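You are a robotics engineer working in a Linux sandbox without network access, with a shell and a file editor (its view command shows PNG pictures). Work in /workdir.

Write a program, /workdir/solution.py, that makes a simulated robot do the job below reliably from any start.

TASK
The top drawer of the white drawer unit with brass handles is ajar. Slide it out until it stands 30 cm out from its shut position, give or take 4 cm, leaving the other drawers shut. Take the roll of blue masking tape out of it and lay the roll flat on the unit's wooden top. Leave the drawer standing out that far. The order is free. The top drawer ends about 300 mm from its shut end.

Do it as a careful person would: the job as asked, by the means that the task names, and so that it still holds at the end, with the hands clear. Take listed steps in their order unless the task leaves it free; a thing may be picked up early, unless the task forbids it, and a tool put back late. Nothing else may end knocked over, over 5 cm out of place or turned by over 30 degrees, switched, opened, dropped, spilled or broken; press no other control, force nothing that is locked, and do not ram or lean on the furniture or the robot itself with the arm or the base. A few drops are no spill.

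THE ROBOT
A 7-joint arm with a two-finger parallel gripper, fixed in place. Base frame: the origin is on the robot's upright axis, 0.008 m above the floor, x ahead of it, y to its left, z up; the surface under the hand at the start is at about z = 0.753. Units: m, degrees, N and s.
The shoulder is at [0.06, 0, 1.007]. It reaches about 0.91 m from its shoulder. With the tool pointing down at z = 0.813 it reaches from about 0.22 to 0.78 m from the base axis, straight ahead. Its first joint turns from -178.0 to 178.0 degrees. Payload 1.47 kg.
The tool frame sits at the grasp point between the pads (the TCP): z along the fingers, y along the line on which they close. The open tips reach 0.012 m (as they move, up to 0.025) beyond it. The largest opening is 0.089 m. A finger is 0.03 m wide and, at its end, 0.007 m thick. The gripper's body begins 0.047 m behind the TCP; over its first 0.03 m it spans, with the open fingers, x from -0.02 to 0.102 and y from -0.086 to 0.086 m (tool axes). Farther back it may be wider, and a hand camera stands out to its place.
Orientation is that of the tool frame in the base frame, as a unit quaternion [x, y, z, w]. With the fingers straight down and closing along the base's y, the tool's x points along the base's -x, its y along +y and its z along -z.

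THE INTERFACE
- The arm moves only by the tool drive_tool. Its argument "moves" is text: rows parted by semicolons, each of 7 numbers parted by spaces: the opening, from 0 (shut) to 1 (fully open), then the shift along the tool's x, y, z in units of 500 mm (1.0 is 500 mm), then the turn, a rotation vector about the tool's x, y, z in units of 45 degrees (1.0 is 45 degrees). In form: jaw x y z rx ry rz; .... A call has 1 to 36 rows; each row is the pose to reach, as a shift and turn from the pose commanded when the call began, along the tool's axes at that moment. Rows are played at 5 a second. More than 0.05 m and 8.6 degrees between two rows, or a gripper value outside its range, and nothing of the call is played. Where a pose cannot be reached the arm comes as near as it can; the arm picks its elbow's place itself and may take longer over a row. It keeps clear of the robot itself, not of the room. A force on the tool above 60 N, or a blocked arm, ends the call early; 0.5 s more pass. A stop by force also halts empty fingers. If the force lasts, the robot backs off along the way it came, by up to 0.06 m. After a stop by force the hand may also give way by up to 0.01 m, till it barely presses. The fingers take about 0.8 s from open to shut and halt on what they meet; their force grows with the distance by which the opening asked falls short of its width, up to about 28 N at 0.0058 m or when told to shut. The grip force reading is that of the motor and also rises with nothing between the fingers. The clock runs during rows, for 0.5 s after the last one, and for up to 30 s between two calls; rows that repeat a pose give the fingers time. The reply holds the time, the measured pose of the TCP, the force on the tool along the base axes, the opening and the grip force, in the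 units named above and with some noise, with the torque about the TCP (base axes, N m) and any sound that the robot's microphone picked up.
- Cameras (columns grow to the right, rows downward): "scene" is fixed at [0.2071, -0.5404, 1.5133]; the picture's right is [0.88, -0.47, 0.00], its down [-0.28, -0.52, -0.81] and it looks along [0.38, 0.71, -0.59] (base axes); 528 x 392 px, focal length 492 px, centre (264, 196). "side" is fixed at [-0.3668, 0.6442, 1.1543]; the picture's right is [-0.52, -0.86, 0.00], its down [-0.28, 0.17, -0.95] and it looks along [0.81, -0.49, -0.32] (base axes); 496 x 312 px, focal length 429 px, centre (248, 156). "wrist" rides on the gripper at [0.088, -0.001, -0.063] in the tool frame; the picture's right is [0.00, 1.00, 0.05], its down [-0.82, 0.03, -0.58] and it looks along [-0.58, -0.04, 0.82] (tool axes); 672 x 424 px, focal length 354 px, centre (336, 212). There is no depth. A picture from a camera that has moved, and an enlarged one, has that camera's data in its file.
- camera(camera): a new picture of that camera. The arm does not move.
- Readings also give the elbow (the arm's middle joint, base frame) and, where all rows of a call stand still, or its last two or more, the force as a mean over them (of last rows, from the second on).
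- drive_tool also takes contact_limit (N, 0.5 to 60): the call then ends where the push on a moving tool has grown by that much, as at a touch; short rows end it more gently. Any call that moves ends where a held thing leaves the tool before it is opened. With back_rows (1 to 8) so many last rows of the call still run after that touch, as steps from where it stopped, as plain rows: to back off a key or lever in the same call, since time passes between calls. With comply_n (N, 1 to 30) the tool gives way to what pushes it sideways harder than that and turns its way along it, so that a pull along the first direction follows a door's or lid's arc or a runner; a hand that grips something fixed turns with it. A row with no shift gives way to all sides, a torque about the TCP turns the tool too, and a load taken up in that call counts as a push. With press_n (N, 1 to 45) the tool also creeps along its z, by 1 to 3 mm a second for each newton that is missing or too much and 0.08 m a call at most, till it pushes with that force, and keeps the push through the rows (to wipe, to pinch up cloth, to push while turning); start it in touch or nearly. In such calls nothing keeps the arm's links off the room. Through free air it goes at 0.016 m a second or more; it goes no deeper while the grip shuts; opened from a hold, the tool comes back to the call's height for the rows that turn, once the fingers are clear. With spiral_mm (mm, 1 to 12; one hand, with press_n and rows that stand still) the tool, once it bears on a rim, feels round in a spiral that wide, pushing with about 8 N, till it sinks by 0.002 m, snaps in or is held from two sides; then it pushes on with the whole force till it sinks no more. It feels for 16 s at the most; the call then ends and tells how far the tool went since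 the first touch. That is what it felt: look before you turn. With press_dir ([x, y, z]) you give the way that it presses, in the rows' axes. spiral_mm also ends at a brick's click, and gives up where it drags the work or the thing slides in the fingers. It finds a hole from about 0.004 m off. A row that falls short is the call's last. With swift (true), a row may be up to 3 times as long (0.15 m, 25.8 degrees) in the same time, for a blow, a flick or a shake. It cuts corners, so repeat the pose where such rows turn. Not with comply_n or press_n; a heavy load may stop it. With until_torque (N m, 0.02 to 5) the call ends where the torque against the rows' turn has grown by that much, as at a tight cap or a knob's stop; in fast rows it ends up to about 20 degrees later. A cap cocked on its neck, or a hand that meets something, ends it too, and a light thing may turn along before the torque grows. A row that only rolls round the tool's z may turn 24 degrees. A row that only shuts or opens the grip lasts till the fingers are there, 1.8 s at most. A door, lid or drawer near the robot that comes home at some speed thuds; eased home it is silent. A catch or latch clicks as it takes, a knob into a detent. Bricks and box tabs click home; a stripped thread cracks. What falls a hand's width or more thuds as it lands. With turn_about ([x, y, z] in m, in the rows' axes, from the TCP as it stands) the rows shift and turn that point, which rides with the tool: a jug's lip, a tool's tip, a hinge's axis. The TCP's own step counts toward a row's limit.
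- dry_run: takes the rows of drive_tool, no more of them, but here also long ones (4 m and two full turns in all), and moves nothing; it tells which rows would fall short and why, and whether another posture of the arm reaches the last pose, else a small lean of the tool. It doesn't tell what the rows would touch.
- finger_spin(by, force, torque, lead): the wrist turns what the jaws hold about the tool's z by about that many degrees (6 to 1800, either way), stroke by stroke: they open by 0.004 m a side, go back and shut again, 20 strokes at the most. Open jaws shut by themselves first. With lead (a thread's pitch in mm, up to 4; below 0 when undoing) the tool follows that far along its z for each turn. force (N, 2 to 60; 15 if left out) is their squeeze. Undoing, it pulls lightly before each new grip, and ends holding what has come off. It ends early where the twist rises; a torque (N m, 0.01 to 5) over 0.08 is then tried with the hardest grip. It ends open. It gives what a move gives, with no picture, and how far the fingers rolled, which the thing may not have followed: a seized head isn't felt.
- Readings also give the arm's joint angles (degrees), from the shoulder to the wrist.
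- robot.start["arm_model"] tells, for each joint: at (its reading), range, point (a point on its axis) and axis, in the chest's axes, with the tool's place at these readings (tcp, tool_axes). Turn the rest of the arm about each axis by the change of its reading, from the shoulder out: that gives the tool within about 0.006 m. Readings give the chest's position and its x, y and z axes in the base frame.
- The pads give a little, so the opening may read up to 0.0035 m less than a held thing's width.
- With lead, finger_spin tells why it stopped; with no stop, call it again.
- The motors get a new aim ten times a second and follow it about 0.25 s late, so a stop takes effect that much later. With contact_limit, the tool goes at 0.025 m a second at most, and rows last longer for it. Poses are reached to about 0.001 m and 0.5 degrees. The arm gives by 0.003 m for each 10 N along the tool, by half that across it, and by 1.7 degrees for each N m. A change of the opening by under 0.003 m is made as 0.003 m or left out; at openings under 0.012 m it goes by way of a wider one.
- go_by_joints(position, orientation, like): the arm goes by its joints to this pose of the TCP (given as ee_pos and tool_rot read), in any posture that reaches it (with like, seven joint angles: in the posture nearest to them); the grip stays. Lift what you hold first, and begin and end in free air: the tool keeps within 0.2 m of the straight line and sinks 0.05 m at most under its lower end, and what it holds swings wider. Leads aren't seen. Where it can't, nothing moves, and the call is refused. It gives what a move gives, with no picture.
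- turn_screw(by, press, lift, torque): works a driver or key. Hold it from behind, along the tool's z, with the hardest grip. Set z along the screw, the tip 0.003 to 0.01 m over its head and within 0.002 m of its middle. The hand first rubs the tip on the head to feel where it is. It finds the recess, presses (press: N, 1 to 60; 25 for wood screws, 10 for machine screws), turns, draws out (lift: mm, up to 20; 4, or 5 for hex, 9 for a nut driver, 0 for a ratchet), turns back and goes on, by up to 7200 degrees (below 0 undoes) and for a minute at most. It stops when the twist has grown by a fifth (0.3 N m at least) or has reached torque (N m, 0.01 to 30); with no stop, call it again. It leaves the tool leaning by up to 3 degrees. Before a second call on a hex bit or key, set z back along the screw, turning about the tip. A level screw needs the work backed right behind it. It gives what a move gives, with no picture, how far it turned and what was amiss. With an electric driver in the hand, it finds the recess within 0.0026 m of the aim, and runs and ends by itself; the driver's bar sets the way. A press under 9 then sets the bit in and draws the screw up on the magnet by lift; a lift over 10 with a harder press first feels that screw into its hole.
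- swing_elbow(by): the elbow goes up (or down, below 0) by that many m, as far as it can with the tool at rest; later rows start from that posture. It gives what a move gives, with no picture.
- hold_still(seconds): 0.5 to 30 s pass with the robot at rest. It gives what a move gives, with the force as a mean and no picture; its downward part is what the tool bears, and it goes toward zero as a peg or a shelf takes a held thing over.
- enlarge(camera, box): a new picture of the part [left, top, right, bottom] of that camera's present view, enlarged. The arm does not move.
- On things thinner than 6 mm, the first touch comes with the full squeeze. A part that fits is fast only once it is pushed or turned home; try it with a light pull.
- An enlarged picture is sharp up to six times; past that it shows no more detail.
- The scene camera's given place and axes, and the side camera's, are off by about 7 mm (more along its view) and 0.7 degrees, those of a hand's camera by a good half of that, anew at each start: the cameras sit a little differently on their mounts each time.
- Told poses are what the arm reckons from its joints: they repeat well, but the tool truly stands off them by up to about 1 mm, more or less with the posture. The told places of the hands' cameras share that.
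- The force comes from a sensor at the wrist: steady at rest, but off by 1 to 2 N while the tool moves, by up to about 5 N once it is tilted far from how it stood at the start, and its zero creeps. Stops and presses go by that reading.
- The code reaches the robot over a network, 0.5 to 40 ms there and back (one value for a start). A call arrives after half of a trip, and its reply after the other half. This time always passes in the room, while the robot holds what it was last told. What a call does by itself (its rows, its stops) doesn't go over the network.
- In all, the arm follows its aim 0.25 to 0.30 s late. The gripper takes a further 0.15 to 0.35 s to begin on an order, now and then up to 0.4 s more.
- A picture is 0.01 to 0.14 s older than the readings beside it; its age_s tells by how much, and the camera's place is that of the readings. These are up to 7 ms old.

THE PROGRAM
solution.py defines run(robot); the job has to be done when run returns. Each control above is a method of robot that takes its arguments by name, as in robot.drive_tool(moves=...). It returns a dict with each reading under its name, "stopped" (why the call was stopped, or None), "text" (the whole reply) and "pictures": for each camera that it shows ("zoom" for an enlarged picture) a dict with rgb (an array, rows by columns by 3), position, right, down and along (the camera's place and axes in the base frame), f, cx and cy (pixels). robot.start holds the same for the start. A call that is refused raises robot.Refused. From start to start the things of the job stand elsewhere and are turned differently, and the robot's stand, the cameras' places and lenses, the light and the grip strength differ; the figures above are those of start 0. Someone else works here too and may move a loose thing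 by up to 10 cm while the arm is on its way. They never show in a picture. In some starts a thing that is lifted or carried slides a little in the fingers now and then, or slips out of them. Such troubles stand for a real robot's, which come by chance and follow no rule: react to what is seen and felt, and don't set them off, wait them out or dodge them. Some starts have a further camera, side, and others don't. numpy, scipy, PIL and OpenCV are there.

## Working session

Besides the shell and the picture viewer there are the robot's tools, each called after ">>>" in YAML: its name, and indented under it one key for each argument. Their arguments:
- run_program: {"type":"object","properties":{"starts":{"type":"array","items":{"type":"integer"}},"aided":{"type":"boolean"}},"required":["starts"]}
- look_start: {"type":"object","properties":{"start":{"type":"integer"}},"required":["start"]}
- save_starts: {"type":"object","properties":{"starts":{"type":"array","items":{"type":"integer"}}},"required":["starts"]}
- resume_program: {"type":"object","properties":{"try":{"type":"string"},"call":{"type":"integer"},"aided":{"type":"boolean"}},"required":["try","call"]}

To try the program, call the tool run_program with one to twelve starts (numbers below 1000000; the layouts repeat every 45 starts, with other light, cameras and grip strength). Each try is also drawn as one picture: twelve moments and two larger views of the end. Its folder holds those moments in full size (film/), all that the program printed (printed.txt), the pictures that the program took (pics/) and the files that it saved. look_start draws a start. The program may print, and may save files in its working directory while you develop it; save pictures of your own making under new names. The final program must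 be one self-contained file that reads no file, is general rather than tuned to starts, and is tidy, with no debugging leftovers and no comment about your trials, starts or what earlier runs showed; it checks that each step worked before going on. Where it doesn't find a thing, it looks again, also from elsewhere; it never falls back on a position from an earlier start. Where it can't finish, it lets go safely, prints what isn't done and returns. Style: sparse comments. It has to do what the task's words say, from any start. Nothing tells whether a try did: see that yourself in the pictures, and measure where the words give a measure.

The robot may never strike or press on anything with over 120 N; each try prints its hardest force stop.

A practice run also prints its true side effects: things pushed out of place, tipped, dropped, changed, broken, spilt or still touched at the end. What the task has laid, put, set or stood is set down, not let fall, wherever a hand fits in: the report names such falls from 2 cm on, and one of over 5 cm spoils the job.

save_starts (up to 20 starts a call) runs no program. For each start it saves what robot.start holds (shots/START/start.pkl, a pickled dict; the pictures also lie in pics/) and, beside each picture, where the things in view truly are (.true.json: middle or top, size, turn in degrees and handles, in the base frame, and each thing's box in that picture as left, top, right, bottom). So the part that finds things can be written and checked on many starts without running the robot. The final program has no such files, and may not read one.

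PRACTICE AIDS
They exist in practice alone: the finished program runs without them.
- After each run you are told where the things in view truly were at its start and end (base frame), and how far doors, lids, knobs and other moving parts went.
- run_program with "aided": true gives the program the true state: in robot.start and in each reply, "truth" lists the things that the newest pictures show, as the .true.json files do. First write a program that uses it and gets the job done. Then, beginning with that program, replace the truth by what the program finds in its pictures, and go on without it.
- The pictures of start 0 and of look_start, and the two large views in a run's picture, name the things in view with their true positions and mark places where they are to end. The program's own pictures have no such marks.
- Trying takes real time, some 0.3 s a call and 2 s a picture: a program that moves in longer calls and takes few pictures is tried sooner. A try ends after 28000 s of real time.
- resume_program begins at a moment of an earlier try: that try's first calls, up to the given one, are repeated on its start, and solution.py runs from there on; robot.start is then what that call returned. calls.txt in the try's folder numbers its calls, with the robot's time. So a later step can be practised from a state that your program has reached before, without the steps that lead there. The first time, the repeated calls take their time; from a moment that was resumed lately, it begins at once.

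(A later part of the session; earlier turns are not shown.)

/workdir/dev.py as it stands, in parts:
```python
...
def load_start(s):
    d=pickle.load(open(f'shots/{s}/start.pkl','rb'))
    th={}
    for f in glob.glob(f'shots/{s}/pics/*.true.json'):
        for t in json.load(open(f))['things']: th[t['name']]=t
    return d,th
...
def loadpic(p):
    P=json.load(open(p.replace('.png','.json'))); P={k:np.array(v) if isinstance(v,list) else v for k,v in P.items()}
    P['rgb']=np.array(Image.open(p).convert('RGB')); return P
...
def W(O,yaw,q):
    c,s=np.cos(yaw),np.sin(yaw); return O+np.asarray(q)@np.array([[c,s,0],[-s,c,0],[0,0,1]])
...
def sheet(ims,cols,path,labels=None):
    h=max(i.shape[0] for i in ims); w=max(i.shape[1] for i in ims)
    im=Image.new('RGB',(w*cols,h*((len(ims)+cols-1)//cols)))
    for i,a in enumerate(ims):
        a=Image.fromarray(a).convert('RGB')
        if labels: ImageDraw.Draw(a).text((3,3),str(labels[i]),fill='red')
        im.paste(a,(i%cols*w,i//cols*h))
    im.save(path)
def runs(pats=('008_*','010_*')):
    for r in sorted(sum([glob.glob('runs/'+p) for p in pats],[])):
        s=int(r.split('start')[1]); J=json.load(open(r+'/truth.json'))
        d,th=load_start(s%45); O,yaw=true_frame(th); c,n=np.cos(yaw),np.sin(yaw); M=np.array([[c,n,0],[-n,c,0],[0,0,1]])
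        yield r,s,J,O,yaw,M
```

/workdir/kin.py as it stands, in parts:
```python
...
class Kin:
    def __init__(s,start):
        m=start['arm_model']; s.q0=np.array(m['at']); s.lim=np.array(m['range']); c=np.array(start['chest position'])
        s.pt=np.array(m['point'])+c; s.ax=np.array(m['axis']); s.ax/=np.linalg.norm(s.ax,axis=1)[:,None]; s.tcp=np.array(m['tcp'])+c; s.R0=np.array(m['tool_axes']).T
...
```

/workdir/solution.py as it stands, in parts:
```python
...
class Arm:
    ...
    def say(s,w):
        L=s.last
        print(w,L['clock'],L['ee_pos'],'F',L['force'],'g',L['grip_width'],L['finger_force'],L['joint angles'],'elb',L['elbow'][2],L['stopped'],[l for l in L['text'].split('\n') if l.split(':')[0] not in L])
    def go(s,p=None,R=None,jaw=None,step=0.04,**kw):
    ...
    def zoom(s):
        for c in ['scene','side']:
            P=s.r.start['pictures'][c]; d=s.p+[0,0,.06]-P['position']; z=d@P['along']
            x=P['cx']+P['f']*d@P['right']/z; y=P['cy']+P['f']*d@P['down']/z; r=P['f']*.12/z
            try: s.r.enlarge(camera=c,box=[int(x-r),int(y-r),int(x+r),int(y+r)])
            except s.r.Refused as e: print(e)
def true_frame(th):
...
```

```bash
mkdir -p /workdir/src && cd /workdir && cat > src/a_head.py <<'EOF'
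"""Open the top drawer to 30 cm and lay the roll of tape from it on the unit's top.

Planning is done in the unit's frame: its origin is the middle of the wooden top's
front edge, x points into the unit, y to the left and z up.
"""
import cv2
import numpy as np
from scipy import ndimage
from scipy.optimize import least_squares
from scipy.spatial.transform import Rotation

GOAL = 0.30
UP = np.array([0.0, 0.0, 1.0])

# The drawer unit.
ROUGH_HEIGHT = 0.777
TOP_HALF, TOP_DEPTH, TOP_THICK = 0.235, 0.57, 0.017
PANEL_HALF, PANEL_THICK, PANEL_TOP, PANEL_SHUT = 0.223, 0.019, -0.021, 0.0145
BOX_HALF, BOX_WALL, BOX_TOP, BOX_LENGTH, FLOOR = 0.178, 0.012, -0.048, 0.48, -0.105
RAIL_FRONT, RAIL_BOTTOM = 0.024, -0.036

# The roll: usual radius; height, hole and cardboard rim as shares of the radius.
ROLL_RADIUS, ROLL_HEIGHT, ROLL_HOLE, ROLL_CORE = 0.056, 0.44, 0.66, 0.72

# The hand.
JAW_MAX, TIP, FINGER_HALF = 0.089, 0.025, 0.015


class Failure(Exception):
    pass


def turn_z(angle):
    c, s = np.cos(angle), np.sin(angle)
    return np.array([[c, -s, 0], [s, c, 0], [0, 0, 1]])


def attitude(heading, lean=0.0):
    """Fingers down and leaning toward the heading, which is the camera's side."""
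    turn = Rotation.from_euler("ZY", [heading, -lean], degrees=True)
    return turn.as_matrix() @ np.diag([1.0, -1.0, -1.0])


def sample(image, uv):
    flat = (uv.reshape(-1, uv.shape[-2], 2) - 0.5).astype(np.float32)
    out = cv2.remap(image, flat, None, cv2.INTER_LINEAR)
    return out.reshape(uv.shape[:-1] + image.shape[2:])


def disc(radius):
    return cv2.getStructuringElement(cv2.MORPH_ELLIPSE, (2 * radius + 1, 2 * radius + 1))


EOF
cat > src/b_view.py <<'EOF'
class View:
    """A wrist picture as log brightness, warmth (red over blue) and greenness."""

    def __init__(self, picture, tcp, tool_axes, width):
        self.position = np.array(picture["position"], float)
        self.axes = np.array([picture["right"], picture["down"], picture["along"]], float).T
        self.f = picture["f"]
        self.centre = np.array([picture["cx"], picture["cy"]], float)
        rgb = cv2.GaussianBlur(np.asarray(picture["rgb"], np.float32), (0, 0), 0.8)
        r, g, b = np.log(rgb + 8).transpose(2, 0, 1)
        self.colour = np.dstack([(r + g + b) / 3, r - b, g - (r + b) / 2])
        self.valid = np.ones(r.shape, np.float32)
        for side in (-1, 1):
            finger = np.array([[x, side * (width / 2 + y), z] for x in (-0.02, 0.02)
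                               for y, z in ((-0.005, 0.027), (0.015, 0.027), (-0.005, -0.05), (0.05, -0.05))])
            outline = self.project(tcp + finger @ tool_axes.T).astype(np.int32)
            cv2.fillConvexPoly(self.valid, cv2.convexHull(outline), 0)

    def pose(self, fit=None):
        """The camera in the base frame or, corrected by a fit, in the unit's frame."""
        if fit is None:
            return self.position, self.axes
        back = turn_z(fit[3]).T
        return (back @ (self.position + self.axes @ fit[4:7] - fit[:3]),
                back @ self.axes @ Rotation.from_rotvec(fit[7:10]).as_matrix())

    def project(self, points, fit=None):
        position, axes = self.pose(fit)
        local = (points - position) @ axes
        return self.centre + self.f * local[..., :2] / np.maximum(local[..., 2:], 1e-3)

    def read(self, points, fit=None):
        uv = self.project(points, fit)
        return sample(self.colour, uv), sample(self.valid, uv) > 0.99


def grid(xs, ys, z):
    x, y = np.meshgrid(xs, ys, indexing="ij")
    return np.dstack([x, y, np.full_like(x, z)])


def search_unit(view, shoulder):
    """Best match in one picture for a wooden edge with a white panel ahead of it."""
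    cell = 0.004
    middle = view.position + view.axes[:, 2] * (ROUGH_HEIGHT - view.position[2]) / view.axes[2, 2]
    bearing = np.arctan2(*(middle - shoulder)[1::-1])
    plane = grid(np.arange(-0.4, 0.4, cell), np.arange(-0.52, 0.52, cell), 0.0)

    def mean(image, x0, x1, y0, y1):
        size = (max(1, round((y1 - y0) / cell)), max(1, round((x1 - x0) / cell)))
        shift = np.float32([[1, 0, -round((y0 + y1) / 2 / cell)], [0, 1, -round((x0 + x1) / 2 / cell)]])
        blurred = cv2.blur(image, size, borderType=cv2.BORDER_CONSTANT)
        return cv2.warpAffine(blurred, shift, image.shape[::-1])

    def rise(image, axis, by=1):
        return np.roll(image, -by, axis) - np.roll(image, by, axis)

    best = (-np.inf, None)
    for yaw in bearing + np.radians(np.arange(-90, 90, 1.5)):
        points = middle + plane @ turn_z(yaw).T
        colour, valid = view.read(points)
        valid = cv2.erode(valid.astype(np.float32), disc(3))
        light, warm = colour[..., 0], colour[..., 1]
        front = np.tanh(rise(warm, 0) / 0.2) * valid
        sides = np.tanh((np.linalg.norm(rise(colour, 1), axis=2) - np.linalg.norm(rise(colour, 0), axis=2)) / 0.3) * valid
        ridge = (np.tanh((light - np.roll(light, -5, 0)) / 0.3) + 0.5 * np.tanh((light - np.roll(light, 5, 0)) / 0.2))
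        panel = mean(ridge * valid, -0.006, 0.006, -PANEL_HALF, PANEL_HALF)
        panel = np.max([np.roll(panel, k, 0) for k in range(6, 26)], axis=0)
        score = (2 * mean(front, 0, 0, -TOP_HALF, TOP_HALF) + panel
                 + sum(0.5 * mean(sides, 0, 0.15, y, y) for y in (-TOP_HALF, TOP_HALF)))
        peak = np.unravel_index(score.argmax(), score.shape)
        if score[peak] > best[0]:
            best = (score[peak], np.r_[points[peak], yaw, np.zeros(6)])
    return best


EOF
cat > dev2.py <<'EOF'
from dev import *
from scipy.spatial.transform import Rotation
np.set_printoptions(precision=3,suppress=True,linewidth=200)
exec(''.join(open(f).read() for f in sorted(glob.glob('/workdir/src/*.py'))))
def oldviews(r,J):
    fs=sorted(glob.glob(r+'/pics/*_wrist.png'))[1:]; out=[]
    L=[l for l in J['log']]
    for i,f in enumerate(fs):
        P=loadpic(f)
        l=min(L,key=lambda l:np.linalg.norm(l['ee_pos']+Rotation.from_quat(l['tool_rot']).apply([.088,0,-.063])-P['position']))
        v=View(P,np.array(l['ee_pos']),Rotation.from_quat(l['tool_rot']).as_matrix(),.0445 if i==4 else .089); v.rgb=P['rgb']; out.append(v)
    return out
EOF
cat > t11.py <<'EOF'
from dev2 import *
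import time
for r,s,J,O,yaw,M in runs():
    V=oldviews(r,J); o=''
    for v in V[:3]:
        t=time.time(); sc,fit=search_unit(v,np.array([.06,0,1.007]))
        o+=' | %.2f %s %.1f'%(sc,M[:2]@(fit[:3]-O),np.degrees(fit[3]-yaw))
    print(s,o,round(time.time()-t,1))
EOF
python t11.py
```

```text
Traceback (most recent call last):
  File "/workdir/t11.py", line 4, in <module>
    V=oldviews(r,J); o=''
  File "/workdir/dev2.py", line 10, in oldviews
    l=min(L,key=lambda l:np.linalg.norm(l['ee_pos']+Rotation.from_quat(l['tool_rot']).apply([.088,0,-.063])-P['position']))
  File "/workdir/dev2.py", line 10, in <lambda>
    l=min(L,key=lambda l:np.linalg.norm(l['ee_pos']+Rotation.from_quat(l['tool_rot']).apply([.088,0,-.063])-P['position']))
                                                    ~~~~~~~~~~~~~~~~~~^^^^^^^^^^^^^^^
  File "scipy/spatial/transform/_rotation.pyx", line 1012, in scipy.spatial.transform._rotation.Rotation.from_quat
  File "scipy/spatial/transform/_rotation.pyx", line 850, in scipy.spatial.transform._rotation.Rotation.__init__
ValueError: Expected `quat` to have shape (4,) or (N, 4), got ().
```

```bash
cd /workdir && cat > dev2.py <<'EOF'
from dev import *
from scipy.spatial.transform import Rotation
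np.set_printoptions(precision=3,suppress=True,linewidth=200)
exec(''.join(open(f).read() for f in sorted(glob.glob('/workdir/src/*.py'))))
def oldviews(r,J,O,yaw):
    fs=sorted(glob.glob(r+'/pics/*_wrist.png'))[1:]; out=[]
    ax=lambda P:np.array([P['right'],P['down'],P['along']]).T
    P=loadpic(fs[0]); Rm=ax(P).T@attitude(np.degrees(yaw),35); tm=ax(P).T@(W(O,yaw,[-.06,0,.3])-P['position'])
    for i,f in enumerate(fs):
        P=loadpic(f)
        v=View(P,P['position']+ax(P)@tm,ax(P)@Rm,.0445 if i==4 else .089); v.rgb=P['rgb']; out.append(v)
    return out
EOF
sed -i 's/oldviews(r,J)/oldviews(r,J,O,yaw)/' t11.py; python t11.py
```

```text
45  | 3.22 [-0.001 -0.008] 1.0 | 1.26 [0.379 0.012] -4.1 | 1.66 [ 0.531 -0.226] 90.2 0.8
48  | 3.06 [0.001 0.006] -0.3 | 1.28 [0.231 0.034] 101.9 | 1.66 [0.386 0.007] -4.2 0.9
49  | 3.27 [-0.002 -0.007] -0.2 | 1.55 [-0.     0.134] 1.1 | 1.70 [ 0.372 -0.114] -2.9 0.8
50  | 3.28 [-0.003  0.001] 0.8 | 1.99 [0.33  0.005] -1.4 | 1.72 [ 0.52  -0.238] 89.9 0.9
52  | 3.23 [-0.004  0.005] -0.9 | 1.59 [ 0.386 -0.006] -4.1 | 1.66 [ 0.381 -0.001] -3.0 0.9
54  | 3.45 [ 0.003 -0.001] -0.2 | 1.24 [ 0.005 -0.002] 0.4 | 1.49 [ 0.442 -0.065] -2.7 0.9
55  | 3.25 [-0.001  0.002] -0.2 | 1.36 [0.33  0.007] -1.2 | 1.36 [ 0.382 -0.054] -4.1 0.9
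62  | 3.19 [-0.006  0.006] 0.5 | 1.15 [-0.003  0.005] -1.1 | 1.53 [0.386 0.007] -4.1 0.9
53  | 3.46 [-0.003 -0.011] -0.4 | 1.10 [ 0.311 -0.072] 60.2 | 1.48 [0.378 0.011] -3.0 0.8
56  | 3.64 [ 0.007 -0.003] 0.2 | 1.53 [0.39  0.007] -4.3 | 1.70 [ 0.529 -0.235] 89.5 0.9
57  | 2.77 [ 0.003 -0.01 ] -1.1 | 1.37 [ 0.131 -0.004] -1.8 | 1.76 [ 0.432 -0.123] -3.5 0.9
58  | 3.04 [ 0.001 -0.032] -0.5 | 1.15 [0.342 0.015] -1.9 | 1.51 [ 0.448 -0.006] -3.8 0.9
59  | 3.16 [-0.005 -0.002] 0.8 | 1.91 [ 0.292 -0.004] -0.3 | 1.98 [ 0.34  -0.229] 89.9 0.9
61  | 3.65 [0.004 0.001] 0.9 | 1.22 [0.231 0.011] 39.8 | 1.64 [ 0.335 -0.235] 90.1 0.9
63  | 3.17 [0.    0.007] -0.4 | 1.20 [0.334 0.047] -2.4 | 1.66 [0.383 0.008] -3.5 0.9
64  | 3.53 [0.002 0.008] 0.1 | 1.38 [0.16  0.006] 2.5 | 1.55 [ 0.546 -0.231] 89.5 0.9
65  | 3.27 [-0.004 -0.001] -0.1 | 1.26 [-0.    0.14] 0.8 | 1.83 [0.384 0.006] -2.8 0.8
```

```bash
cd /workdir && cat > src/e_arm.py <<'EOF'
def subdivide(poses, step, turn):
    out = []
    for (p0, r0), (p1, r1) in zip(poses, poses[1:]):
        vector = Rotation.from_matrix(r0.T @ r1).as_rotvec()
        count = int(max(np.linalg.norm(p1 - p0) / step, np.degrees(np.linalg.norm(vector)) / turn)) + 1
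        for t in np.arange(1, count + 1) / count:
            out.append((p0 + t * (p1 - p0), r0 @ Rotation.from_rotvec(t * vector).as_matrix()))
    return out


class Arm:
    """Moves and kinematics in the base frame. A pose is (TCP position, tool axes)."""

    def __init__(self, robot):
        self.robot, self.reply = robot, robot.start
        self.opening = JAW_MAX
        model, chest = robot.start["arm_model"], np.array(robot.start["chest position"])
        self.rest, self.limits = np.array(model["at"]), np.array(model["range"])
        self.pivots, self.spindles = chest + model["point"], np.array(model["axis"])
        self.rest_pose = chest + model["tcp"], np.array(model["tool_axes"]).T
        self.shoulder = self.pivots[0]

    @property
    def pose(self):
        return np.array(self.reply["ee_pos"]), Rotation.from_quat(self.reply["tool_rot"]).as_matrix()

    @property
    def joints(self):
        return np.array(self.reply["joint angles"])

    @property
    def width(self):
        return self.reply["grip_width"]

    def follow(self, poses, step=0.04, turn=7.0, **options):
        """Drive through the poses; False if the move was stopped on the way."""
        poses = subdivide([self.pose] + list(poses), step, turn)
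        for first in range(0, len(poses), 36):
            position, axes = self.pose
            rows = [[self.opening / JAW_MAX, *(axes.T @ (p - position) / 0.5),
                     *(Rotation.from_matrix(axes.T @ r).as_rotvec(degrees=True) / 45)]
                    for p, r in poses[first:first + 36]]
            moves = "; ".join(" ".join(f"{value:.5f}" for value in row) for row in rows)
            self.reply = self.robot.drive_tool(moves=moves, **options)
            if self.reply["stopped"]:
                return False
        return True

    def grip(self, opening):
        self.opening = min(opening, JAW_MAX)
        self.follow([self.pose] * 2)

    def look(self):
        self.reply = self.robot.hold_still(seconds=0.5)
        picture = self.robot.camera(camera="wrist")["pictures"]["wrist"]
        return View(picture, *self.pose, self.width)

    def raise_elbow(self):
        try:
            self.reply = self.robot.swing_elbow(by=0.2)
        except self.robot.Refused:
            pass

    def unwind_to(self, pose):
        """Reach a pose in free air with the elbow up and the wrist unwound."""
        bearing = np.degrees(np.arctan2(*(pose[0] - self.shoulder)[1::-1]))
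        for _ in range(2):
            try:
                self.reply = self.robot.go_by_joints(
                    position=pose[0].tolist(), orientation=Rotation.from_matrix(pose[1]).as_quat().tolist(),
                    like=[float(bearing), -30, 0, 110, 0, 60, 0])
                return not self.reply["stopped"]
            except self.robot.Refused as e:
                print('refused', e)  # DEV
                position, axes = self.pose
                if not self.follow([(position, axes @ turn_z(-np.radians(self.joints[6])))]):
                    return False
                self.raise_elbow()
        return self.follow([pose])

    def chain(self, joints):
        turns = Rotation.from_rotvec(self.spindles * np.radians(joints - self.rest)[:, None]).as_matrix()
        rotation, shift, pivots, spindles = np.eye(3), np.zeros(3), [], []
        for pivot, spindle, turn in zip(self.pivots, self.spindles, turns):
            pivots.append(rotation @ pivot + shift)
            spindles.append(rotation @ spindle)
            rotation = rotation @ turn
            shift = pivots[-1] - rotation @ pivot
        return rotation @ self.rest_pose[0] + shift, rotation @ self.rest_pose[1], np.array(pivots), np.array(spindles)

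    def rehearse(self, poses, joints):
        """The joints after following the poses, or None if the arm would be strained."""
        for goal, goal_axes in subdivide([self.chain(joints)[:2]] + list(poses), 0.03, 6.0):
            for _ in range(3):
                position, axes, pivots, spindles = self.chain(joints)
                error = np.r_[4 * (goal - position), Rotation.from_matrix(goal_axes @ axes.T).as_rotvec()]
                jacobian = np.hstack([4 * np.cross(spindles, position - pivots), spindles]).T
                damped = jacobian @ jacobian.T + 1e-3 * np.eye(6)
                joints = joints + np.degrees(jacobian.T @ np.linalg.solve(damped, error))
            slack = np.minimum(joints - self.limits[:, 0], self.limits[:, 1] - joints)
            if np.linalg.norm(error) > 0.005 or slack.min() < 12 or pivots[3, 2] < self.shoulder[2] + 0.03:
                return None
        return joints


EOF
cat src/*.py - > solution.py <<'EOF'
def run(robot):
    np.set_printoptions(precision=2,suppress=True)
    arm=Arm(robot); print(arm.joints.astype(int),end=' ')
    def pose(b): return arm.shoulder+turn_z(np.radians(b))@[.36,0,.15],attitude(b,45)
    b0=np.degrees(np.arctan2(*(arm.pose[0]-arm.shoulder)[1::-1]))
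    import pickle; L=[]
    for i,b in enumerate(sorted((-30,0,30),key=lambda b:abs(b-b0))):
        if i==0: arm.unwind_to(pose(b)); print(arm.joints.astype(int),arm.reply['clock'])
        else: arm.follow([pose(b)])
        arm.look(); L.append((arm.pose,arm.width))
    pickle.dump(L,open('poses.pkl','wb'))
EOF
```

```text
(no output)
```

>>> run_program:
  starts: [0,7,12,18,24,26,28,67]
  aided: true

```text
start 0: the program ran to its end; ended at 10 s after 9 calls; force stops 0; side effects: none; picture: runs/020_start0/film.png
truly, at the start (base frame, m): top drawer middle [0.67, 0.253, 0.677], slid to 0.06 (shut 0.0, open 0.475); top of the drawer unit top [0.802, 0.239, 0.771], turned -96.0 degrees; turntable switch middle [0.52, -0.15, 0.772], turned to -7.0 degrees (shut -7.0, open 7.0); turntable platter middle [0.627, -0.16, 0.787], turned to 0.0 degrees (shut 0.0, open 360.0); display turntable middle [0.623, -0.16, 0.767], turned -96.0 degrees; kitchen scale tare button middle [0.599, 0.16, 0.79], slid to -0.0 (shut 0.0, open 0.002); left turret hatch middle [0.645, -0.372, 0.821], turned to -0.0 degrees (shut 0.0, open 110.0); right turret hatch middle [0.628, -0.399, 0.821], turned to -0.0 degrees (shut 0.0, open 110.0); tank turret middle [0.64, -0.387, 0.81], turned to -0.0 degrees (shut 0.0, open 90.0); model tank middle [0.64, -0.388, 0.774], turned -34.0 degrees; kitchen scale middle [0.694, 0.196, 0.779], turned -102.0 degrees; UV key middle [0.813, -0.199, 0.792], slid to -0.0 (shut 0.0, open 0.002)
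truly, at the end (base frame, m): top drawer middle [0.67, 0.253, 0.677], slid to 0.06 (shut 0.0, open 0.475); top of the drawer unit top [0.802, 0.239, 0.771], turned -96.0 degrees; kitchen scale tare button middle [0.599, 0.16, 0.79], slid to -0.0 (shut 0.0, open 0.002)
truly, parts that move: top drawer slides from 0 (shut) to 475 (open) mm: 60 at the start, 60 to 60 on the way, 60 at the end; turntable switch turns from -7 (shut) to 7 (open) degrees: -7 at the start, -7 to -7 on the way, -7 at the end; turntable platter turns from 0 (shut) to 360 (open) degrees: 0 at the start, 0 to 0 on the way, 0 at the end; kitchen scale tare button slides from 0 (shut) to 2 (open) mm: -0 at the start, -0 to -0 on the way, -0 at the end; left turret hatch turns from 0 (shut) to 110 (open) degrees: -0 at the start, -0 to -0 on the way, -0 at the end; right turret hatch turns from 0 (shut) to 110 (open) degrees: -0 at the start, -0 to -0 on the way, -0 at the end; tank turret turns from 0 (shut) to 90 (open) degrees: -0 at the start, -0 to -0 on the way, -0 at the end; UV key slides from 0 (shut) to 2 (open) mm: -0 at the start, -0 to -0 on the way, -0 at the end
[-97 -47  61 118  40  89 133] [ 29 -59 -18 146 -33  49  25] 3.2

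start 7: the program ran to its end; ended at 12 s after 9 calls; force stops 0; side effects: none; picture: runs/020_start7/film.png
truly, at the start (base frame, m): top drawer middle [0.61, -0.345, 0.691], slid to 0.06 (shut 0.0, open 0.475); masking tape middle [0.594, -0.299, 0.69], turned -151.0 degrees; top of the drawer unit top [0.699, -0.443, 0.784], turned -138.0 degrees; weighing cup middle [0.638, -0.26, 0.81], turned -108.0 degrees
truly, at the end (base frame, m): top drawer middle [0.61, -0.345, 0.691], slid to 0.06 (shut 0.0, open 0.475); top of the drawer unit top [0.699, -0.443, 0.784], turned -138.0 degrees; kitchen scale tare button middle [0.433, -0.423, 0.804], slid to -0.0 (shut 0.0, open 0.002); weighing cup middle [0.638, -0.26, 0.81], turned -108.0 degrees
truly, parts that move: top drawer slides from 0 (shut) to 475 (open) mm: 60 at the start, 60 to 60 on the way, 60 at the end; kitchen scale tare button slides from 0 (shut) to 2 (open) mm: -0 at the start, -0 to -0 on the way, -0 at the end
[  85  -38  -66  126  -36   75 -144] [ 28 -59 -18 146 -33  49  25] 4.1

start 12: the program ran to its end; ended at 12 s after 9 calls; force stops 0; side effects: none; picture: runs/020_start12/film.png
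truly, at the start (base frame, m): top drawer middle [0.625, -0.292, 0.678], slid to 0.06 (shut 0.0, open 0.475); top of the drawer unit top [0.712, -0.392, 0.771], turned -139.0 degrees; weighing cup middle [0.651, -0.19, 0.796], turned -176.0 degrees; kitchen scale tare button middle [0.456, -0.255, 0.79], slid to -0.0 (shut 0.0, open 0.002); pencil middle [0.685, -0.131, 0.669], turned -49.0 degrees; model grit tub lid middle [0.757, -0.248, 0.826], turned -165.0 degrees; kitchen scale middle [0.52, -0.335, 0.78], turned -174.0 degrees; model grit tub middle [0.758, -0.251, 0.799], turned -165.0 degrees; clothes peg's jaw middle [0.445, -0.245, 0.676], turned to -0.0 degrees (shut 0.0, open 14.0); clothes peg's jaw middle [0.464, -0.267, 0.676], turned to -0.0 degrees (shut 0.0, open 14.0); ruler middle [0.687, -0.215, 0.667], turned -45.0 degrees; clothes peg middle [0.469, -0.263, 0.669], turned -143.0 degrees; clothes peg middle [0.489, -0.286, 0.669], turned -131.0 degrees
truly, at the end (base frame, m): top drawer middle [0.625, -0.292, 0.678], slid to 0.06 (shut 0.0, open 0.475); top of the drawer unit top [0.712, -0.392, 0.771], turned -139.0 degrees; kitchen scale tare button middle [0.456, -0.255, 0.79], slid to -0.0 (shut 0.0, open 0.002); kitchen scale middle [0.52, -0.335, 0.78], turned -174.0 degrees
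truly, parts that move: top drawer slides from 0 (shut) to 475 (open) mm: 60 at the start, 60 to 60 on the way, 60 at the end; kitchen scale tare button slides from 0 (shut) to 2 (open) mm: -0 at the start, -0 to -0 on the way, -0 at the end; clothes peg's jaw turns from 0 (shut) to 14 (open) degrees: -0 at the start, -0 to -0 on the way, -0 at the end; clothes peg's jaw turns from 0 (shut) to 14 (open) degrees: -0 at the start, -0 to -0 on the way, -0 at the end
[ -84   36  100  115  -37   75 -150] [ 29 -59 -18 146 -33  50  25] 4.2

start 18: the program ran to its end; ended at 12 s after 9 calls; force stops 0; side effects: none; picture: runs/020_start18/film.png
truly, at the start (base frame, m): top drawer middle [0.678, 0.201, 0.685], slid to 0.06 (shut 0.0, open 0.475); top of the drawer unit top [0.81, 0.186, 0.779], turned -97.0 degrees; kitchen scale tare button middle [0.561, 0.05, 0.798], slid to -0.0 (shut 0.0, open 0.002); kitchen scale middle [0.631, 0.124, 0.788], turned -76.0 degrees; turntable switch middle [0.52, -0.198, 0.78], turned to -7.0 degrees (shut -7.0, open 7.0); turntable platter middle [0.627, -0.211, 0.796], turned to 0.0 degrees (shut 0.0, open 360.0); display turntable middle [0.623, -0.21, 0.776], turned -97.0 degrees; model grit tub lid middle [0.737, 0.334, 0.833], turned -149.0 degrees; weighing cup middle [0.631, 0.394, 0.804], turned -138.0 degrees; model grit tub middle [0.738, 0.331, 0.806], turned -149.0 degrees; teaspoon middle [0.832, 0.057, 0.786], turned -73.0 degrees
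truly, at the end (base frame, m): top drawer middle [0.678, 0.201, 0.685], slid to 0.06 (shut 0.0, open 0.475); top of the drawer unit top [0.81, 0.186, 0.779], turned -97.0 degrees; turntable switch middle [0.52, -0.198, 0.78], turned to -7.0 degrees (shut -7.0, open 7.0); turntable platter middle [0.627, -0.211, 0.796], turned to 0.0 degrees (shut 0.0, open 360.0)
truly, parts that move: top drawer slides from 0 (shut) to 475 (open) mm: 60 at the start, 60 to 60 on the way, 60 at the end; kitchen scale tare button slides from 0 (shut) to 2 (open) mm: -0 at the start, -0 to -0 on the way, -0 at the end; turntable switch turns from -7 (shut) to 7 (open) degrees: -7 at the start, -7 to -7 on the way, -7 at the end; turntable platter turns from 0 (shut) to 360 (open) degrees: 0 at the start, 0 to 0 on the way, 0 at the end
[  92  -43  -62  120  -37   84 -137] [ 28 -59 -18 146 -33  49  25] 4.0

start 24: the program ran to its end; ended at 11 s after 9 calls; force stops 0; side effects: none; picture: runs/020_start24/film.png
truly, at the start (base frame, m): top drawer middle [0.636, 0.345, 0.676], slid to 0.06 (shut 0.0, open 0.475); top of the drawer unit top [0.768, 0.36, 0.77], turned -83.0 degrees; kitchen scale tare button middle [0.581, 0.203, 0.789], slid to -0.0 (shut 0.0, open 0.002); turntable switch middle [0.574, -0.08, 0.771], turned to -7.0 degrees (shut -7.0, open 7.0); turntable platter middle [0.681, -0.068, 0.787], turned to 0.0 degrees (shut 0.0, open 360.0); kitchen scale middle [0.678, 0.236, 0.779], turned -104.0 degrees; display turntable middle [0.677, -0.068, 0.767], turned -83.0 degrees
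truly, at the end (base frame, m): top drawer middle [0.636, 0.345, 0.676], slid to 0.06 (shut 0.0, open 0.475); top of the drawer unit top [0.768, 0.36, 0.77], turned -83.0 degrees; turntable switch middle [0.574, -0.08, 0.771], turned to -7.0 degrees (shut -7.0, open 7.0)
truly, parts that move: top drawer slides from 0 (shut) to 475 (open) mm: 60 at the start, 60 to 60 on the way, 60 at the end; kitchen scale tare button slides from 0 (shut) to 2 (open) mm: -0 at the start, -0 to -0 on the way, -0 at the end; turntable switch turns from -7 (shut) to 7 (open) degrees: -7 at the start, -7 to -7 on the way, -7 at the end; turntable platter turns from 0 (shut) to 360 (open) degrees: 0 at the start, 0 to 0 on the way, 0 at the end
[  68  -35  -42  129  -23   79 -144] [ 29 -59 -18 146 -33  49  25] 4.1

start 26: the program ran to its end; ended at 15 s after 15 calls; force stops 0; side effects: none; picture: runs/020_start26/film.png
truly, at the start (base frame, m): top drawer middle [0.645, -0.289, 0.689], slid to 0.06 (shut 0.0, open 0.475); top of the drawer unit top [0.743, -0.379, 0.783], turned -132.0 degrees; turntable switch middle [0.283, -0.522, 0.784], turned to -7.0 degrees (shut -7.0, open 7.0); turntable platter middle [0.363, -0.594, 0.8], turned to 0.0 degrees (shut 0.0, open 360.0); display turntable middle [0.36, -0.592, 0.78], turned -132.0 degrees; kitchen scale middle [0.591, -0.315, 0.792], turned -102.0 degrees; tank turret middle [0.237, -0.784, 0.822], turned to -0.0 degrees (shut 0.0, open 90.0); model tank middle [0.237, -0.784, 0.786], turned -70.0 degrees
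truly, at the end (base frame, m): top drawer middle [0.645, -0.289, 0.689], slid to 0.06 (shut 0.0, open 0.475); top of the drawer unit top [0.743, -0.379, 0.783], turned -132.0 degrees
truly, parts that move: top drawer slides from 0 (shut) to 475 (open) mm: 60 at the start, 60 to 60 on the way, 60 at the end; turntable switch turns from -7 (shut) to 7 (open) degrees: -7 at the start, -7 to -7 on the way, -7 at the end; turntable platter turns from 0 (shut) to 360 (open) degrees: 0 at the start, 0 to 0 on the way, 0 at the end; tank turret turns from 0 (shut) to 90 (open) degrees: -0 at the start, -0 to -0 on the way, -0 at the end; kitchen scale tare button slides from 0 (shut) to 2 (open) mm: -0 at the start, -0 to -0 on the way, -0 at the end
[-70 -13   0 129   0  63 110] refused it found no way there; nothing moved
refused it found no way there; nothing moved
[-14 -57 -10 147 -18  44  13] 9.1

start 28: the program ran to its end; ended at 9 s after 9 calls; force stops 0; side effects: none; picture: runs/020_start28/film.png
truly, at the start (base frame, m): top drawer middle [0.637, 0.355, 0.683], slid to 0.06 (shut 0.0, open 0.475); top of the drawer unit top [0.77, 0.368, 0.777], turned -85.0 degrees
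truly, at the end (base frame, m): top drawer middle [0.637, 0.355, 0.683], slid to 0.06 (shut 0.0, open 0.475); top of the drawer unit top [0.77, 0.368, 0.777], turned -85.0 degrees; turntable switch middle [0.566, -0.068, 0.778], turned to -7.0 degrees (shut -7.0, open 7.0)
truly, parts that move: top drawer slides from 0 (shut) to 475 (open) mm: 60 at the start, 60 to 60 on the way, 60 at the end; kitchen scale tare button slides from 0 (shut) to 2 (open) mm: -0 at the start, -0 to -0 on the way, -0 at the end; turntable switch turns from -7 (shut) to 7 (open) degrees: -7 at the start, -7 to -7 on the way, -7 at the end; turntable platter turns from 0 (shut) to 360 (open) degrees: 0 at the start, 0 to 0 on the way, 0 at the end
[ 83 -23   0 135   0  67 -95] [  1 -59  17 146  32  49 -25] 2.4

start 67: the program ran to its end; ended at 11 s after 9 calls; force stops 0; side effects: none; picture: runs/020_start67/film.png
truly, at the start (base frame, m): top drawer middle [0.711, 0.264, 0.678], slid to 0.06 (shut 0.0, open 0.475); top of the drawer unit top [0.844, 0.261, 0.772], turned -91.0 degrees; turntable switch middle [0.592, -0.149, 0.773], turned to -7.0 degrees (shut -7.0, open 7.0); kitchen scale tare button middle [0.614, 0.091, 0.791], slid to -0.0 (shut 0.0, open 0.002); turntable platter middle [0.7, -0.151, 0.788], turned to 0.0 degrees (shut 0.0, open 360.0); display turntable middle [0.696, -0.151, 0.768], turned -91.0 degrees; kitchen scale middle [0.708, 0.13, 0.78], turned -100.0 degrees
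truly, at the end (base frame, m): top drawer middle [0.711, 0.264, 0.678], slid to 0.06 (shut 0.0, open 0.475); top of the drawer unit top [0.844, 0.261, 0.772], turned -91.0 degrees; kitchen scale tare button middle [0.614, 0.091, 0.791], slid to -0.0 (shut 0.0, open 0.002)
truly, parts that move: top drawer slides from 0 (shut) to 475 (open) mm: 60 at the start, 60 to 60 on the way, 60 at the end; turntable switch turns from -7 (shut) to 7 (open) degrees: -7 at the start, -7 to -7 on the way, -7 at the end; kitchen scale tare button slides from 0 (shut) to 2 (open) mm: -0 at the start, -0 to -0 on the way, -0 at the end; turntable platter turns from 0 (shut) to 360 (open) degrees: 0 at the start, 0 to 0 on the way, 0 at the end
[-94 -51  66 125  46  84 134] [ 29 -59 -18 146 -33  49  25] 3.2
```

```bash
cd /workdir; cat > t12.py <<'EOF'
from dev2 import *
ims=[]
for r in sorted(glob.glob('runs/020_*')):
    s=int(r.split('start')[1]); d,th=load_start(s%45); O,yaw=true_frame(th); M=turn_z(yaw).T
    L=pickle.load(open(r+'/poses.pkl','rb')); o=''
    for f,(p,w) in zip(sorted(glob.glob(r+'/pics/*_wrist.png'))[1:],L):
        P=loadpic(f); v=View(P,*p,w); sc,fit=search_unit(v,np.array([.06,0,1.007])); ims.append(cv2.resize(P['rgb'],(224,141),interpolation=cv2.INTER_AREA))
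        o+=' | %3d %.2f %s %.1f'%(round(np.degrees(np.arctan2(p[0][1],p[0][0]-.06))),sc,M[:2]@(fit[:3]-O),np.degrees(fit[3]-yaw))
    print(s,o)
sheet(ims,6,'pics/w.png')
EOF
python t12.py
```

```text
0  |   0 2.69 [ 0.006 -0.001] -0.7 | -30 2.25 [ 0.273 -0.279] -89.2 |  30 3.46 [0.001 0.002] -0.8
12  |   0 1.87 [ 0.    -0.006] 0.8 |  30 2.08 [-0.788  0.463] 9.7 | -30 3.20 [-0.003 -0.006] -0.2
18  |   0 2.12 [ 0.202 -0.239] 90.1 |  30 2.90 [-0.003  0.002] 0.1 | -30 1.89 [ 0.028 -0.507] -3.1
24  |   0 2.82 [ 0.191 -0.271] -89.7 |  30 3.75 [-0.002  0.007] 0.4 | -30 2.08 [ 0.117 -1.078] -1.1
26  | -30 4.12 [0.001 0.   ] 0.3 |   0 2.28 [-0.001  0.004] -0.1 |  30 0.88 [-0.01   0.108] 1.5
28  |  30 3.91 [-0.008  0.008] -0.4 |   0 2.56 [ 0.099 -0.267] -90.5 | -30 1.56 [ 0.055 -1.054] -0.3
67  |   0 3.30 [ 0.088 -0.266] -89.9 | -30 2.64 [ 0.226 -0.277] -88.4 |  30 3.64 [-0.009 -0.   ] 0.2
7  |   0 1.75 [-0.005 -0.   ] 1.1 |  30 0.72 [-0.07   0.139] 156.9 | -30 3.84 [-0.007  0.003] -0.5
```

View /workdir/pics/w.png

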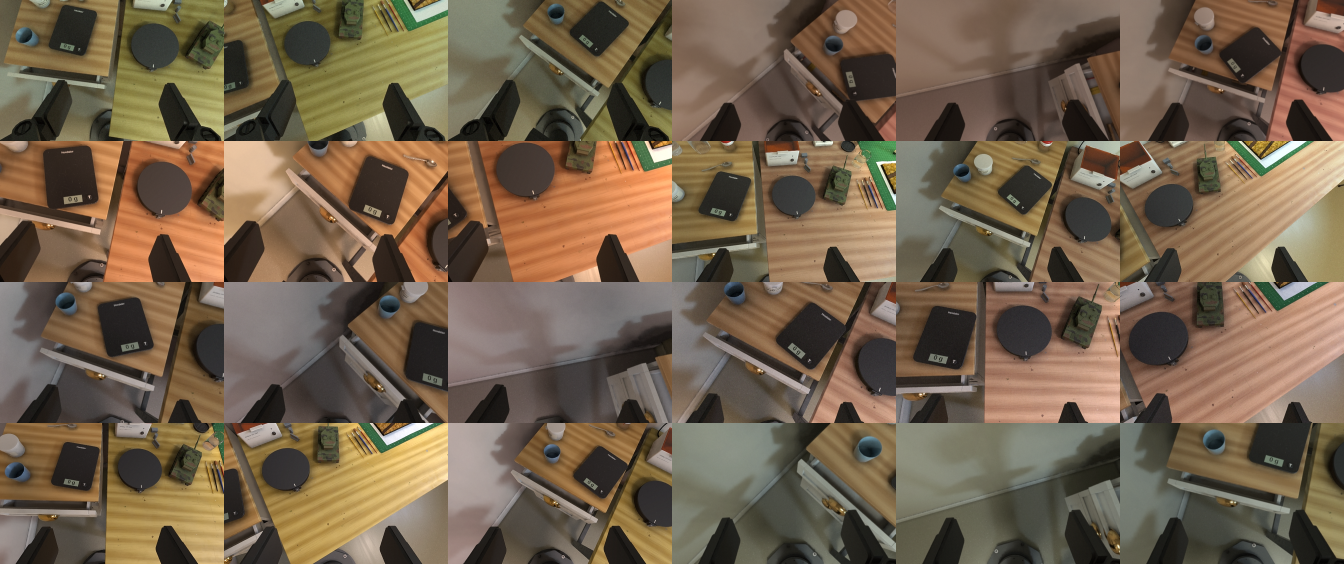

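```bash
cd /workdir && python - <<'EOF'
s=open('src/b_view.py').read()
i=s.index('def search_unit')
s=s[:i]+'''def search_unit(views, shoulder):
    """Best match for a wooden edge facing the robot, with a white panel and a brass handle ahead."""
    cell = 0.004
    plane = grid(np.arange(0.15, 0.9, cell), np.arange(-0.75, 0.75, cell), ROUGH_HEIGHT - shoulder[2])

    def mean(image, x0, x1, y0, y1):
        size = (max(1, round((y1 - y0) / cell)), max(1, round((x1 - x0) / cell)))
        shift = np.float32([[1, 0, -round((y0 + y1) / 2 / cell)], [0, 1, -round((x0 + x1) / 2 / cell)]])
        return cv2.warpAffine(cv2.blur(image, size, borderType=cv2.BORDER_CONSTANT), shift, image.shape[::-1])

    def rise(image, axis):
        return np.roll(image, -1, axis) - np.roll(image, 1, axis)

    best = (-np.inf, None)
    for yaw in np.radians(np.arange(-90, 90, 1.5)):
        points = shoulder + plane @ turn_z(yaw).T
        total, count = 0, 0
        for view in views:
            colour, valid = view.read(points)
            valid = cv2.erode(valid.astype(np.float32), disc(4))
            light, warm = colour[..., 0], colour[..., 1]
            across, along = (np.abs(rise(light, axis)) + np.abs(rise(warm, axis)) for axis in (1, 0))
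            ridge = np.tanh((light - np.roll(light, -5, 0)) / 0.3) + 0.5 * np.tanh((light - np.roll(light, 5, 0)) / 0.2)
            brass = warm - np.maximum(np.roll(warm, 20, 1), np.roll(warm, -20, 1))
            cues = [np.tanh(rise(warm, 0) / 0.2), np.tanh((across - along) / 0.4), ridge, np.tanh(brass / 0.3).clip(0)]
            total, count = total + valid * np.array(cues), count + valid
        front, sides, ridge, brass = total / np.maximum(count, 1)
        panel = mean(ridge, -0.006, 0.006, -PANEL_HALF, PANEL_HALF) + mean(brass, -0.028, -0.012, -0.03, 0.03)
        ahead = np.array([np.roll(panel, k, 0) for k in range(5, 28)])
        score = (2 * mean(front, 0, 0, -TOP_HALF, TOP_HALF) + ahead.max(axis=0)
                 + sum(0.5 * mean(sides, 0, 0.15, y, y) for y in (-TOP_HALF, TOP_HALF)))
        i, j = np.unravel_index(score.argmax(), score.shape)
        if score[i, j] > best[0]:
            opening = PANEL_SHUT + cell * (5 + ahead[:, i, j].argmax())
            best = (score[i, j], np.r_[points[i, j], yaw, np.zeros(6), opening])
    return best


'''
open('src/b_view.py','w').write(s)
EOF
cat > t12.py <<'EOF'
from dev2 import *
import time
S=np.array([.06,0,1.007])
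for r in sorted(glob.glob('runs/020_*')):
    s=int(r.split('start')[1]); d,th=load_start(s%45); O,yaw=true_frame(th); M=turn_z(yaw).T
    L=pickle.load(open(r+'/poses.pkl','rb')); o=''
    V=[View(loadpic(f),*p,w) for f,(p,w) in zip(sorted(glob.glob(r+'/pics/*_wrist.png'))[1:],L)]
    for v in ([V[0]],[V[1]],[V[2]],V):
        t=time.time(); sc,fit=search_unit(v,S)
        o+=' | %.2f %s %.0f %.3f'%(sc,np.round(1000*M[:2]@(fit[:3]-O)).astype(int),np.degrees(fit[3]-yaw),fit[10])
    print(s,o,round(time.time()-t,1))
o=''
for r,s,J,O,yaw,M in runs():
    V=oldviews(r,J,O,yaw); sc,fit=search_unit(V[:1],S)
    o+=' | %.2f %s %.0f %.3f'%(sc,np.round(1000*M[:2]@(fit[:3]-O)).astype(int),np.degrees(fit[3]-yaw),fit[10])
print(o)
EOF
python t12.py
```

```text
0  | 2.55 [7 0] -0 0.058 | 2.89 [  44 -572] 45 0.122 | 4.30 [-1  0] -0 0.058 | 4.33 [3 0] -0 0.062 2.1
12  | 2.99 [-154  214] -15 0.102 | 2.81 [-404  292] 13 0.111 | 3.89 [-2 -6] -0 0.058 | 3.91 [-2 -6] -0 0.062 2.1
18  | 2.70 [ -19 -123] -50 0.122 | 3.68 [-3  4] -1 0.062 | 2.45 [  18 -336] -79 0.122 | 4.53 [-3  3] 1 0.062 2.1
24  | 3.36 [  77 -295] -76 0.095 | 4.42 [-1 -3] 1 0.058 | 2.97 [ -81 -661] 28 0.122 | 4.66 [ 2 -3] -1 0.062 2.1
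26  | 4.95 [-1  1] 0 0.058 | 2.99 [-4  5] -1 0.067 | 1.91 [-460  351] 15 0.122 | 4.91 [-1  1] 0 0.062 2.1
28  | 4.70 [-5  7] -1 0.062 | 2.79 [  75 -224] -65 0.122 | 3.08 [  43 -497] -95 0.122 | 4.59 [-5  7] -1 0.062 2.0
67  | 2.82 [  42 -238] -69 0.122 | 3.06 [ -84 -629] 33 0.090 | 4.42 [-9 -2] -0 0.062 | 4.88 [-9 -2] -0 0.062 2.1
7  | 1.76 [-10  56] -2 0.067 | 1.42 [-434  331] 13 0.035 | 4.65 [-5  0] -0 0.062 | 4.53 [-5  0] -0 0.062 2.1
 | 3.96 [-1 -4] -0 0.051 | 3.87 [1 1] 0 0.054 | 3.97 [-4 -1] -0 0.051 | 4.00 [-4  1] 1 0.051 | 3.85 [-5  4] -0 0.054 | 4.18 [ 2 -1] 1 0.054 | 3.89 [1 1] 1 0.054 | 4.04 [-3  7] -1 0.054 | 4.13 [ -3 -11] -0 0.054 | 4.29 [ 4 -2] 0 0.051 | 3.49 [  2 -10] -0 0.054 | 3.82 [  3 -11] 1 0.054 | 3.93 [-4 -1] 1 0.051 | 4.31 [5 3] -0 0.054 | 3.97 [-3  3] 1 0.051 | 4.28 [-1  7] 0 0.054 | 3.90 [-1  0] -1 0.054
```

```bash
cd /workdir && python - <<'EOF'
s=open('src/b_view.py').read()
s=s.replace('''            colour, valid = view.read(points)
            valid = cv2.erode(valid.astype(np.float32), disc(4))
            light, warm = colour[..., 0], colour[..., 1]
''','''            light, warm, _ = view.read(points).transpose(2, 0, 1)
''')
s=s.replace('''total + valid * np.array(cues), count + valid''','''total + np.nan_to_num(cues), count + np.isfinite(cues)''')
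s=s.replace('''        uv = self.project(points, fit)
        return sample(self.colour, uv), sample(self.valid, uv) > 0.99
''','''        """Colours at an array (rows, columns, 3) of points; NaN where they aren't in view."""
        uv = (self.project(points, fit) - 0.5).clip(-9, 9999).astype(np.float32)
        return cv2.remap(self.colour, uv, None, cv2.INTER_LINEAR, borderValue=(np.nan,) * 3)
''')
s=s.replace('''        self.valid = np.ones(r.shape, np.float32)
''','')
s=s.replace('cv2.fillConvexPoly(self.valid, cv2.convexHull(outline), 0)','cv2.fillConvexPoly(self.colour, cv2.convexHull(outline), (np.nan,) * 3)')
open('src/b_view.py','w').write(s)
s=open('src/a_head.py').read()
i=s.index('def sample'); j=s.index('def disc')
open('src/a_head.py','w').write(s[:i]+s[j:])
EOF
python t12.py
```

```text
0  | 3.00 [ 7 -4] -0 0.058 | 1.83 [  35 -513] -3 0.083 | 4.40 [-1  0] -0 0.058 | 4.24 [3 0] -0 0.062 2.4
12  | 1.96 [-2 -6] -0 0.062 | 1.40 [ 37 254] 109 0.035 | 3.98 [-2 -6] -0 0.058 | 3.97 [-2 -6] -0 0.058 2.4
18  | 2.22 [  0 -28] -1 0.054 | 3.82 [-3  4] -1 0.062 | 1.96 [  32 -509] -2 0.087 | 4.47 [-3  3] 1 0.062 2.4
24  | 2.01 [ 427 -194] -2 0.122 | 4.41 [-1 -3] 1 0.058 | 1.86 [  10 -431] -91 0.035 | 4.64 [ 2 -3] -1 0.062 2.6
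26  | 4.96 [0 1] -1 0.062 | 2.37 [-1  1] 0 0.062 | 1.06 [-10 170] -4 0.062 | 4.90 [-1  1] 0 0.062 2.3
28  | 4.70 [-5  7] -1 0.062 | 1.61 [331 -30] -1 0.067 | 1.56 [ 260 -547] -4 0.122 | 4.54 [-5  7] -1 0.062 2.4
67  | 2.86 [ -5 -34] -0 0.067 | 2.20 [  23 -512] -2 0.087 | 4.55 [-9 -2] -0 0.062 | 4.88 [-9 -2] -0 0.062 2.3
7  | 1.86 [-5  0] 1 0.062 | 0.64 [-78 280] 22 0.035 | 4.79 [-5  0] -0 0.062 | 4.67 [-5  0] -0 0.062 2.4
 | 4.03 [-1 -4] -0 0.051 | 3.95 [1 1] 0 0.054 | 4.04 [-4 -1] -0 0.051 | 4.05 [-4  1] 1 0.051 | 3.93 [-5  4] -0 0.054 | 4.26 [ 2 -1] 1 0.054 | 3.96 [1 1] 1 0.054 | 4.11 [-3  7] -1 0.054 | 4.20 [ -3 -11] -0 0.054 | 4.33 [ 4 -2] 0 0.051 | 3.57 [  2 -10] -0 0.054 | 3.90 [  3 -11] 1 0.054 | 3.98 [-4 -1] 1 0.051 | 4.24 [5 3] -0 0.054 | 4.03 [-3  3] 1 0.051 | 4.35 [-1  7] 0 0.054 | 3.98 [-1  0] -1 0.054
```

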